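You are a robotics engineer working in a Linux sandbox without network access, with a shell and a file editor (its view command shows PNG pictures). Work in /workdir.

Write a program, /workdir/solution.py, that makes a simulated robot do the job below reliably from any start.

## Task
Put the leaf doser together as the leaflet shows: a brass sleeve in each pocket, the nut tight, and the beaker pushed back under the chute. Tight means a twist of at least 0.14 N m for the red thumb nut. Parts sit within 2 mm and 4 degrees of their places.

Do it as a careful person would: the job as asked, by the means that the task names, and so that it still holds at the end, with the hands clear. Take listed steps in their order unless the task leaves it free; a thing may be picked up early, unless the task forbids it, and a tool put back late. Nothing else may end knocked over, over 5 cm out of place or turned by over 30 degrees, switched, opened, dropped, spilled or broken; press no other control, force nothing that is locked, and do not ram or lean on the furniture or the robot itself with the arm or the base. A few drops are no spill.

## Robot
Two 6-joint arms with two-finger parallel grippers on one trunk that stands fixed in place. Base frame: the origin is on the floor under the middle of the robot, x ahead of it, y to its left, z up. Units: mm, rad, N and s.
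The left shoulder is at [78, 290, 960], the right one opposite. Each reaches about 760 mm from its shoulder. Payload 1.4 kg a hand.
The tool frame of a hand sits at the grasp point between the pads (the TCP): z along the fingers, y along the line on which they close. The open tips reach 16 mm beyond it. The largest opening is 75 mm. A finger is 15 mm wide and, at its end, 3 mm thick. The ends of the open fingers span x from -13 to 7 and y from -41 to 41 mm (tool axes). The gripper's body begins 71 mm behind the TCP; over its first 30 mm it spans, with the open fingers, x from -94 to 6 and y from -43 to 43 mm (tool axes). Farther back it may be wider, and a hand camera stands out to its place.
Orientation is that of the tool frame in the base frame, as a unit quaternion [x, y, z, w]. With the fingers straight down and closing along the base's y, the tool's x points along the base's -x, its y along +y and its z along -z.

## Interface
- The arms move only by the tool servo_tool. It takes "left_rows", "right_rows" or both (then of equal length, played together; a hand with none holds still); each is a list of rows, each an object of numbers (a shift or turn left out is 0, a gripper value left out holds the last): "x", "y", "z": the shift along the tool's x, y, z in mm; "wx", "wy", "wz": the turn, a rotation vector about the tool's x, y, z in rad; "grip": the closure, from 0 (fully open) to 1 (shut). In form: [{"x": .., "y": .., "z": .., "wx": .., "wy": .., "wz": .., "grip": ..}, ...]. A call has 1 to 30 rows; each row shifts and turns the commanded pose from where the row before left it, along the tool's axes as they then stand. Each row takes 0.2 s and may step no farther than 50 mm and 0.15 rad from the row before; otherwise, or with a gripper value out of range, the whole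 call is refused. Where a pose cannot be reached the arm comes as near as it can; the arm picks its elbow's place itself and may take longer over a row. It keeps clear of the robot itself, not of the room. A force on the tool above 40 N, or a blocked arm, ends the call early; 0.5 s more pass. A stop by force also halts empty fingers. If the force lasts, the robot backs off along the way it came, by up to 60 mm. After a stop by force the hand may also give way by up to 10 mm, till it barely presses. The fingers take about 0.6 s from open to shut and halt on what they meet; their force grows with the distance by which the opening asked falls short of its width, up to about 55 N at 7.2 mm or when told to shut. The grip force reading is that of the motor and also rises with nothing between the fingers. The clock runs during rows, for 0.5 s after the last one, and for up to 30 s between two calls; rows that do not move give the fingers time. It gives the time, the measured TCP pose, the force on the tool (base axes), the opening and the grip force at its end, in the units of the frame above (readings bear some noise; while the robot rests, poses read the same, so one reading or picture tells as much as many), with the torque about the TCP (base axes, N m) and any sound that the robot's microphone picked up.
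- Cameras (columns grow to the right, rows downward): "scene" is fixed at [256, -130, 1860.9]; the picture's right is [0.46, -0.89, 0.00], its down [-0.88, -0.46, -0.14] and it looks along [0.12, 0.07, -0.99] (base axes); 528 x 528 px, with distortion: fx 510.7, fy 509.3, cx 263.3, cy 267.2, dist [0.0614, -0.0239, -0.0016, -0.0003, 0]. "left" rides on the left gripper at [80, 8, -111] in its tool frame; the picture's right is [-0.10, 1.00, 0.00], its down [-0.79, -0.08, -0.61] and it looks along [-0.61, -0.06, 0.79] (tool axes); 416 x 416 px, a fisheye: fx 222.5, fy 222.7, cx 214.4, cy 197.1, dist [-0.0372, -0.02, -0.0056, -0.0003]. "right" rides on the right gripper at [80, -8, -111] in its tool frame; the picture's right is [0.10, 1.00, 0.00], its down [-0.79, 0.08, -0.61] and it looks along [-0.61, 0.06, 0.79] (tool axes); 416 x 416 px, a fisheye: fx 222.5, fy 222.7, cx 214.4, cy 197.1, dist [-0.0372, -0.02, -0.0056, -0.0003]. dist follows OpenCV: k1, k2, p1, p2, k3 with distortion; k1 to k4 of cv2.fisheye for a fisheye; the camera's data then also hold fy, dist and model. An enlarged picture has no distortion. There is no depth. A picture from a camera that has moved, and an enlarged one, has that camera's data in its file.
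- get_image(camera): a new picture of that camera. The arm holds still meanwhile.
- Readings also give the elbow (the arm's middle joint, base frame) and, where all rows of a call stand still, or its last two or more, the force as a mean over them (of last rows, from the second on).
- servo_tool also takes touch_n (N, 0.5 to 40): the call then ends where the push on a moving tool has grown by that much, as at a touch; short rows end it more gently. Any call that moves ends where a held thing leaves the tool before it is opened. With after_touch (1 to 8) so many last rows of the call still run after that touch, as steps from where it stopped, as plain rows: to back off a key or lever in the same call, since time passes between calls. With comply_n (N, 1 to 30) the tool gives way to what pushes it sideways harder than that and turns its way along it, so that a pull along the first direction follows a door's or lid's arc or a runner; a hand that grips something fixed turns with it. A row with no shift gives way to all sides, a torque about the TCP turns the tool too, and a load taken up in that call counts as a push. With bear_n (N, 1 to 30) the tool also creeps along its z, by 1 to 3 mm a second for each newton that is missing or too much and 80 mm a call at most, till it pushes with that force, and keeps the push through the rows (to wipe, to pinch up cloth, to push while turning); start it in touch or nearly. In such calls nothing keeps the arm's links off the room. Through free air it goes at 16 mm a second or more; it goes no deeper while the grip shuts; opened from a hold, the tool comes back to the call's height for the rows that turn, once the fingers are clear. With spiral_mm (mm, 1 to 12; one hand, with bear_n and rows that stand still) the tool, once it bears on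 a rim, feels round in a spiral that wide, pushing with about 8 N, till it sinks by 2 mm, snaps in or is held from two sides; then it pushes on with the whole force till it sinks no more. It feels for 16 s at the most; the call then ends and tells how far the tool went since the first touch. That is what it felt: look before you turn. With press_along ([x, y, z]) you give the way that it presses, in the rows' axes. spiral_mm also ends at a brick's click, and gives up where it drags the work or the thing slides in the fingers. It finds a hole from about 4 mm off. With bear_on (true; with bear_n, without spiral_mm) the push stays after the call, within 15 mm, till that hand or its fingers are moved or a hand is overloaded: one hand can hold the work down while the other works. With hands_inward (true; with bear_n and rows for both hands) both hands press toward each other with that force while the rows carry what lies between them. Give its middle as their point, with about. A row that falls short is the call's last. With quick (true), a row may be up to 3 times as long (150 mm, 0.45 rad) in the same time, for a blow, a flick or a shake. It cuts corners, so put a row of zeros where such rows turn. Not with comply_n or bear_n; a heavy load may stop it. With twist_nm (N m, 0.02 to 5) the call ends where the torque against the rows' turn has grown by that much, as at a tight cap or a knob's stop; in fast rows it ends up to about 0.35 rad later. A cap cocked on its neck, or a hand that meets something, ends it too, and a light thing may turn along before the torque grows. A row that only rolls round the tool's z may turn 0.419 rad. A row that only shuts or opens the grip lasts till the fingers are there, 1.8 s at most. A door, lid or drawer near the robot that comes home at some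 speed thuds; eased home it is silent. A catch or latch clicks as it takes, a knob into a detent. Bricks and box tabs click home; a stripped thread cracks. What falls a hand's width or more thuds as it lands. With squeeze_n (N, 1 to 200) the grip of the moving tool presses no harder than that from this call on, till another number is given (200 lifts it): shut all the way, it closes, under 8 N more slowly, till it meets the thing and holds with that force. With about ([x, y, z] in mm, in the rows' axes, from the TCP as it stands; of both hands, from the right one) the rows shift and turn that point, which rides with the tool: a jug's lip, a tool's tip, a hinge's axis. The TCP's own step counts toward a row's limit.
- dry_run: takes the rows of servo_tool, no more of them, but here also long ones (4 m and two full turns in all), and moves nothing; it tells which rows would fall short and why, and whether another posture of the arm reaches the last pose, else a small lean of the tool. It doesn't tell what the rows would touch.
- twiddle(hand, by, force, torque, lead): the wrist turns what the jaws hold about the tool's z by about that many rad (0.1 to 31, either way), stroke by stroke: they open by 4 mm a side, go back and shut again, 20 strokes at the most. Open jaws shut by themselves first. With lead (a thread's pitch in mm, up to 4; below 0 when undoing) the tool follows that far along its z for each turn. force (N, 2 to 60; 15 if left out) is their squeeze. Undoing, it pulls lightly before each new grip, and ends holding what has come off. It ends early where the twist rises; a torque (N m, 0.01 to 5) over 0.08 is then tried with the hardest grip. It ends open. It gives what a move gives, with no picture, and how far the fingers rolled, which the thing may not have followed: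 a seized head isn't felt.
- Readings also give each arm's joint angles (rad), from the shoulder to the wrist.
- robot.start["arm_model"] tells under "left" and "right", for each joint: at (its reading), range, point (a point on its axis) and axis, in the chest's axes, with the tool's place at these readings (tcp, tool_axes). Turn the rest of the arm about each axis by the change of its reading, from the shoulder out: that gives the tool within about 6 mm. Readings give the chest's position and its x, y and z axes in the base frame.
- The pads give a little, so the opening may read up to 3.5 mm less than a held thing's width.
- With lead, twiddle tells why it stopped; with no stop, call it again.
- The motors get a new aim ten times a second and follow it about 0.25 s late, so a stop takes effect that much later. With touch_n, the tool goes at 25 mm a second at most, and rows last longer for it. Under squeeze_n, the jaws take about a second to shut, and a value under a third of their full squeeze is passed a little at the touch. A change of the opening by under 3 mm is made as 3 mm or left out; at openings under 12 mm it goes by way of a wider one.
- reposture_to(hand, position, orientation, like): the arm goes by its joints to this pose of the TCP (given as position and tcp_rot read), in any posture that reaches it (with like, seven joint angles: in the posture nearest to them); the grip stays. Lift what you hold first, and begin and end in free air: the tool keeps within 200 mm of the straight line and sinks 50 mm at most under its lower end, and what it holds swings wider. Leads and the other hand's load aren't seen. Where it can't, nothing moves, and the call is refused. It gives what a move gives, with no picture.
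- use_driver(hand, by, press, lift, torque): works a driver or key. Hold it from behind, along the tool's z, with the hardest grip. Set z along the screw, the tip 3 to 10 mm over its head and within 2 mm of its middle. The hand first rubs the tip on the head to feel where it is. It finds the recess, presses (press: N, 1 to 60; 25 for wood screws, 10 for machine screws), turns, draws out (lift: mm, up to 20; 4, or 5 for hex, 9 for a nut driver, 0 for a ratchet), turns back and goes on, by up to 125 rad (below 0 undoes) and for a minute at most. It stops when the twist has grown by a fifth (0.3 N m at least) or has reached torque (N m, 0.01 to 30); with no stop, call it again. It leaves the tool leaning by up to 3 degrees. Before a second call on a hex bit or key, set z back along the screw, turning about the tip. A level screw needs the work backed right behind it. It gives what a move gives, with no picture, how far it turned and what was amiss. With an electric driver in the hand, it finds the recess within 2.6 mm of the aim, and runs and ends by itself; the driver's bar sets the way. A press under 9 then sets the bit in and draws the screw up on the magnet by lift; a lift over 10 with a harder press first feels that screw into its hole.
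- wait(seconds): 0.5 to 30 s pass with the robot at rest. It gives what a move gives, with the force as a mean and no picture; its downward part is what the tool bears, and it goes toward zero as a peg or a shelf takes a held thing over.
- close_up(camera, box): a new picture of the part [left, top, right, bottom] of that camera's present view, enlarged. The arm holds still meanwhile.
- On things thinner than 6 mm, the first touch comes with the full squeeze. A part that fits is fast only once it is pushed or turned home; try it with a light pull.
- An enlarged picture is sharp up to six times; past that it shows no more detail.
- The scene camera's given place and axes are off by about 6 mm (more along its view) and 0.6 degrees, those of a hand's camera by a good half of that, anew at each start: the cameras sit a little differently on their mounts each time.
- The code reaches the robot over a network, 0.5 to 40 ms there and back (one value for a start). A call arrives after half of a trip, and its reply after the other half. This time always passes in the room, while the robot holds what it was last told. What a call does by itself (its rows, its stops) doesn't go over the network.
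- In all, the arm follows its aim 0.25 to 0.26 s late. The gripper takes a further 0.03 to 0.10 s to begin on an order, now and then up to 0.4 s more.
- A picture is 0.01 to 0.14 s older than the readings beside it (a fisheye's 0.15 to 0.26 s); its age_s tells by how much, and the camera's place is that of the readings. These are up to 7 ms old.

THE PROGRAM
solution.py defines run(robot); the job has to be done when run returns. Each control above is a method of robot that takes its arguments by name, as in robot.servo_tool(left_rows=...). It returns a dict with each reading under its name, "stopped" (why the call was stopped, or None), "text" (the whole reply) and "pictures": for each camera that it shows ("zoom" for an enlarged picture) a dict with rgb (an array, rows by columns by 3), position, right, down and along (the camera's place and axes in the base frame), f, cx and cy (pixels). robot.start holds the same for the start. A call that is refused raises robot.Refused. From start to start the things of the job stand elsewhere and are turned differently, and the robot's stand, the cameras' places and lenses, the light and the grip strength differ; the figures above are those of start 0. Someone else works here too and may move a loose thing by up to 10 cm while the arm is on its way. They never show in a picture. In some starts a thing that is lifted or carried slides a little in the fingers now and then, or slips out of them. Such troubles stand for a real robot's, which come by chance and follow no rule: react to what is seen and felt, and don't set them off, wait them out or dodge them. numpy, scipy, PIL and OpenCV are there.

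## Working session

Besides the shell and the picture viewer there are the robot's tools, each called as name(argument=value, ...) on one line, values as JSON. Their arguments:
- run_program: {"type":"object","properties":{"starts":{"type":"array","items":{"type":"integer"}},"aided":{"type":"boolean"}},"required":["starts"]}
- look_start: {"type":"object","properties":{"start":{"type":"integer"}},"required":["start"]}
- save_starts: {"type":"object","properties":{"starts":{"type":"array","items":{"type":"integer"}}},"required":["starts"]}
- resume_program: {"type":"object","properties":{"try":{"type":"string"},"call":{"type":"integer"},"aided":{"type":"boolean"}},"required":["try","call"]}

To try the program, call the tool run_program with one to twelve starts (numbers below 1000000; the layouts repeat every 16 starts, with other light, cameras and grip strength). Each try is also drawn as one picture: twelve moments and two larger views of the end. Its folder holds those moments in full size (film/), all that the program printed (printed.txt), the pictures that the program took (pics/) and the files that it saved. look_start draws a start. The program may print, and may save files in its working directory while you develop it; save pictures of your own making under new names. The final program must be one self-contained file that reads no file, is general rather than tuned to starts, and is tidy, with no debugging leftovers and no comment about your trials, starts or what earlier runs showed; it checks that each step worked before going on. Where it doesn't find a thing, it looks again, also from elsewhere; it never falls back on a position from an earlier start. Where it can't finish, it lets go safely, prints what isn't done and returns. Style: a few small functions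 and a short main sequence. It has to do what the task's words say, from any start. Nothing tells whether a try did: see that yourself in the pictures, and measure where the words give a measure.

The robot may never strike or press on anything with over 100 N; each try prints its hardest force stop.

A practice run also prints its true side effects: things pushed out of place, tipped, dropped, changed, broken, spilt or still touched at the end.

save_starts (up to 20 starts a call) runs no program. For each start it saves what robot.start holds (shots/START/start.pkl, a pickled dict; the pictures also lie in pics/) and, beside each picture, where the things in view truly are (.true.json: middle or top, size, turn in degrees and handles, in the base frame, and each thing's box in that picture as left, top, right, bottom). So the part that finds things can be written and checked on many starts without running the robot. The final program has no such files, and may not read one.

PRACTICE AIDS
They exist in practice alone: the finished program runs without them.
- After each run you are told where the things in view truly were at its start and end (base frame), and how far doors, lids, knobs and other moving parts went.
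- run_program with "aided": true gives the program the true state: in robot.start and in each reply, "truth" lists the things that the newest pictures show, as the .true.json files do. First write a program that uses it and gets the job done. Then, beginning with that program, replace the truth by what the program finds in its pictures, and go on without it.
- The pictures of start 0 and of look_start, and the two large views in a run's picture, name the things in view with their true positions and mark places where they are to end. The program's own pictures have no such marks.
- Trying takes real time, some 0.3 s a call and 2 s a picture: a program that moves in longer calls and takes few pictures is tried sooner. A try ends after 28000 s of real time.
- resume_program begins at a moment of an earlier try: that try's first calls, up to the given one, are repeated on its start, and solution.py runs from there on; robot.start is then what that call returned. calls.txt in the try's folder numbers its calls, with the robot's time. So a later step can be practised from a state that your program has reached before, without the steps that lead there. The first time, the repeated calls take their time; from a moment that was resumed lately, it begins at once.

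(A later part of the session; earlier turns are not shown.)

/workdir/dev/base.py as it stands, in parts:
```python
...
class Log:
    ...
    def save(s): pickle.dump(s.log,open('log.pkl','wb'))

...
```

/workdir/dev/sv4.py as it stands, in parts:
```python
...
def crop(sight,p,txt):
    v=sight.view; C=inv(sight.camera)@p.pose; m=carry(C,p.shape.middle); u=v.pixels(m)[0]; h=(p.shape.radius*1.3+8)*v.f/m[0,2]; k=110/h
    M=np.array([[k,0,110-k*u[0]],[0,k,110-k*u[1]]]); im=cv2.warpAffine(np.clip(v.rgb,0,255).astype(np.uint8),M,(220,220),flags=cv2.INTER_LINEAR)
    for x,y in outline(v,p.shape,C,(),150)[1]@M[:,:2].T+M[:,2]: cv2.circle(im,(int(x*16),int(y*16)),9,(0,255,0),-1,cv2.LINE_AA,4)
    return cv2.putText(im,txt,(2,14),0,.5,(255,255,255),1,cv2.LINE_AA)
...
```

```bash
cd /workdir && cmp solution.py dev/final_048.py && echo same && wc -l solution.py && ls -d */ | head -50 && ls -dt tries/* runs/* 2>/dev/null | head -20
```

```text
same
1772 solution.py
dev/
pics/
runs/
shots/
src/
start0/
runs/048_start234
runs/048_start195
runs/048_start197
runs/048_start194
runs/048_start196
runs/048_start199
runs/048_start193
runs/048_start200
runs/048_start191
runs/048_start201
runs/048_start192
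runs/048_start190
runs/047_start179
runs/047_start162
runs/047_start184
runs/047_start160
runs/047_start188
runs/047_start181
runs/047_start189
runs/047_start218
```

```bash
cd /workdir && ls runs/048_start190 && tail -30 runs/048_start190/printed.txt; grep -n "open(\|np.load\|pickle\|imwrite\|\.save(" solution.py; grep -n -i "start [0-9]\|trial\|earlier run\|debug" solution.py
```

```text
calls.txt
film
film.png
pics
printed.txt
solution.py
the doser is put together
```

View /workdir/runs/048_start190/film.png

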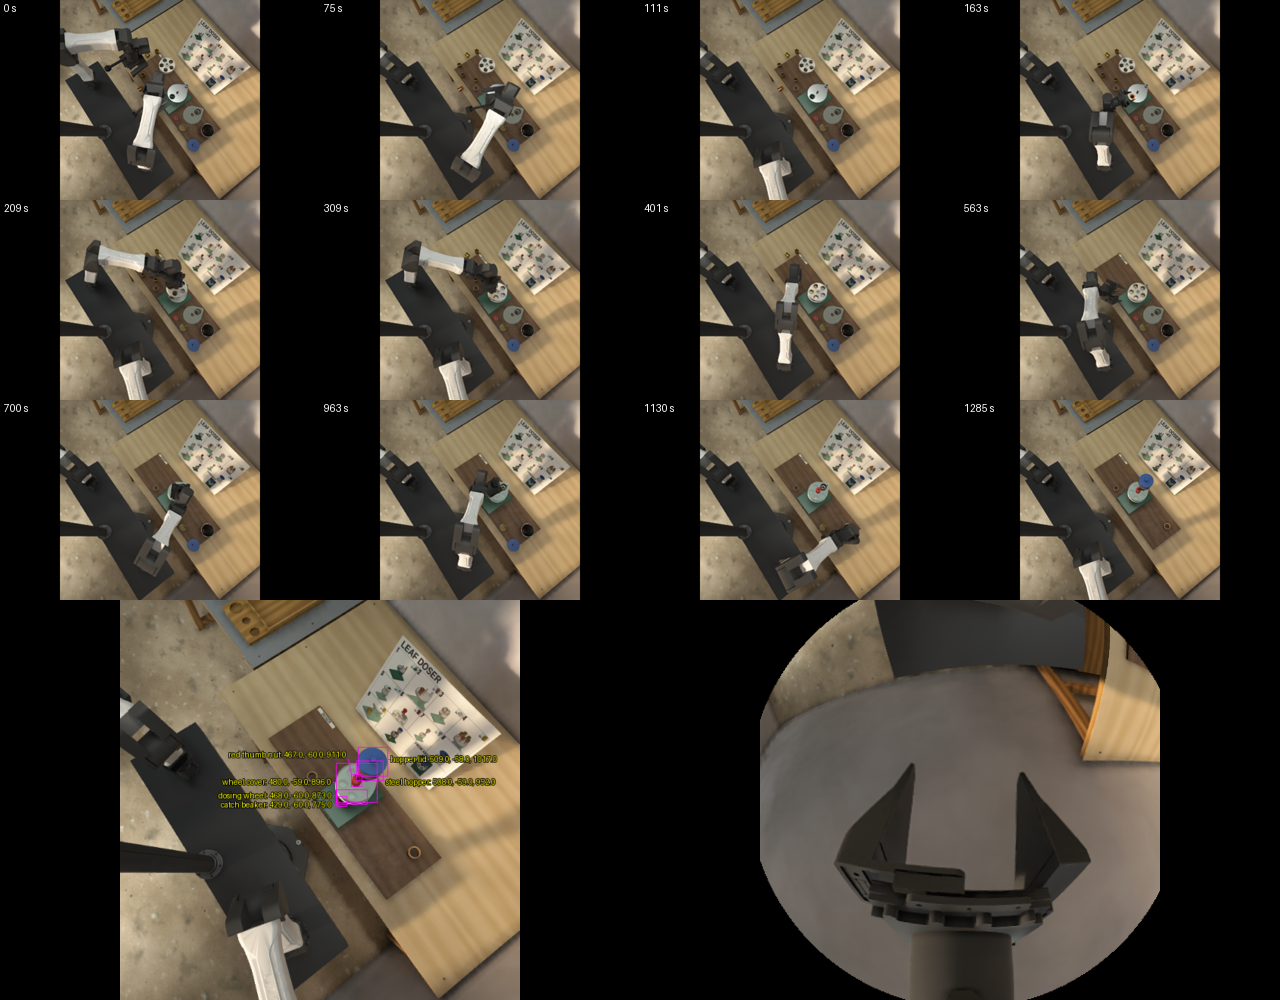

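```bash
cd /workdir && ls runs/048_start190/film && for s in 190 191 192 193 194 195 196 197 199 200 201 234; do echo "== $s"; cat runs/048_start$s/printed.txt; cmp runs/048_start$s/solution.py solution.py; done
python3 - <<'E'
from PIL import Image, ImageDraw
S=[190,191,192,193,194,195,196,197,199,200,201,234]
M=Image.new('RGB',(4*400,3*400))
for i,s in enumerate(S):
    im=Image.open(f'runs/048_start{s}/film.png').convert('RGB').crop((120,600,520,1000))
    ImageDraw.Draw(im).text((5,5),str(s),fill=(255,255,255))
    M.paste(im,((i%4)*400,(i//4)*400))
M.save('dev/ends_048.png')
E
```

```text
00_0s.png
01_75s.png
02_111s.png
03_163s.png
04_209s.png
05_309s.png
06_401s.png
07_563s.png
08_700s.png
09_963s.png
10_1130s.png
11_1285s.png
== 190
the doser is put together
== 191
the cover is not where it was
the doser is put together
== 192
the doser is put together
== 193
stopped in row 7 (left hand): the held thing left the tool; the commanded pose is now the measured one
the doser is put together
== 194
the doser is put together
== 195
stopped in row 7 (right hand): the held thing left the tool; the commanded pose is now the measured one
the doser is put together
== 196
the doser is put together
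== 197
the doser is put together
== 199
the doser is put together
== 200
the nut is not where it was
the doser is put together
== 201
the doser is put together
== 234
the sleeve is not where it was
no way to grip the nut
the doser is put together
```

View /workdir/dev/ends_048.png

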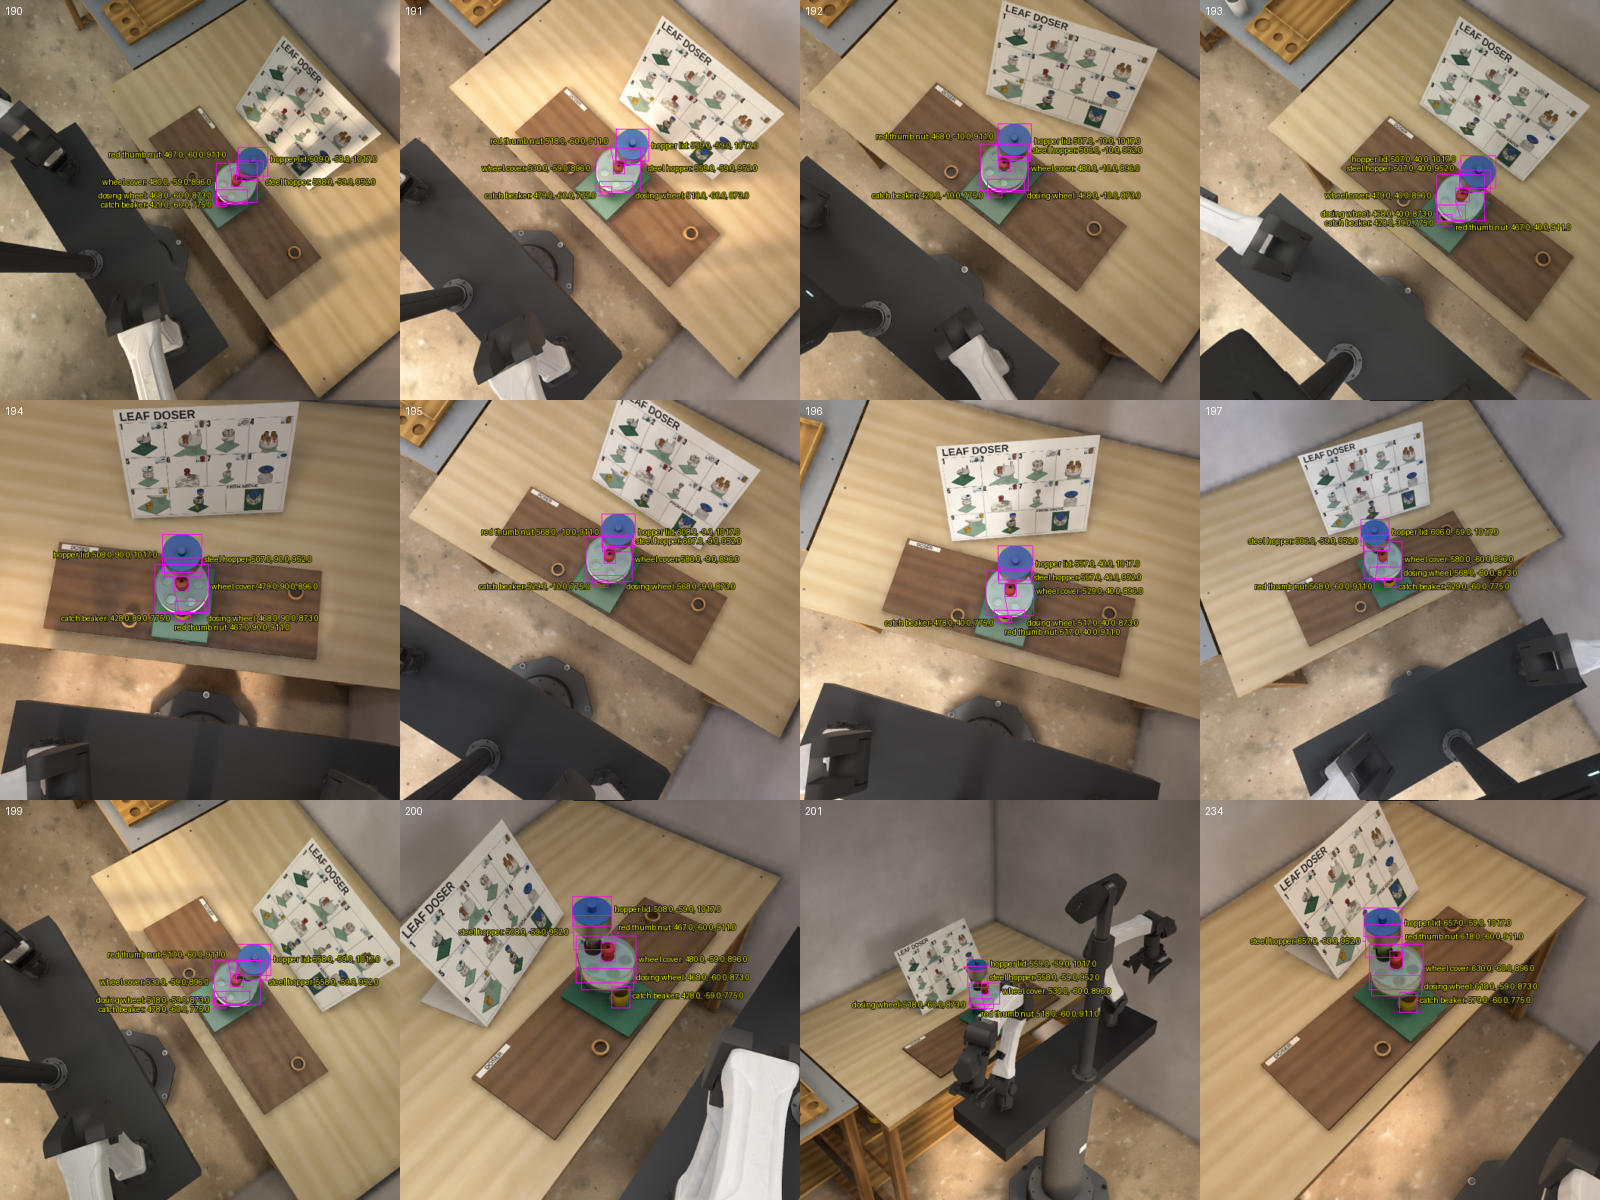

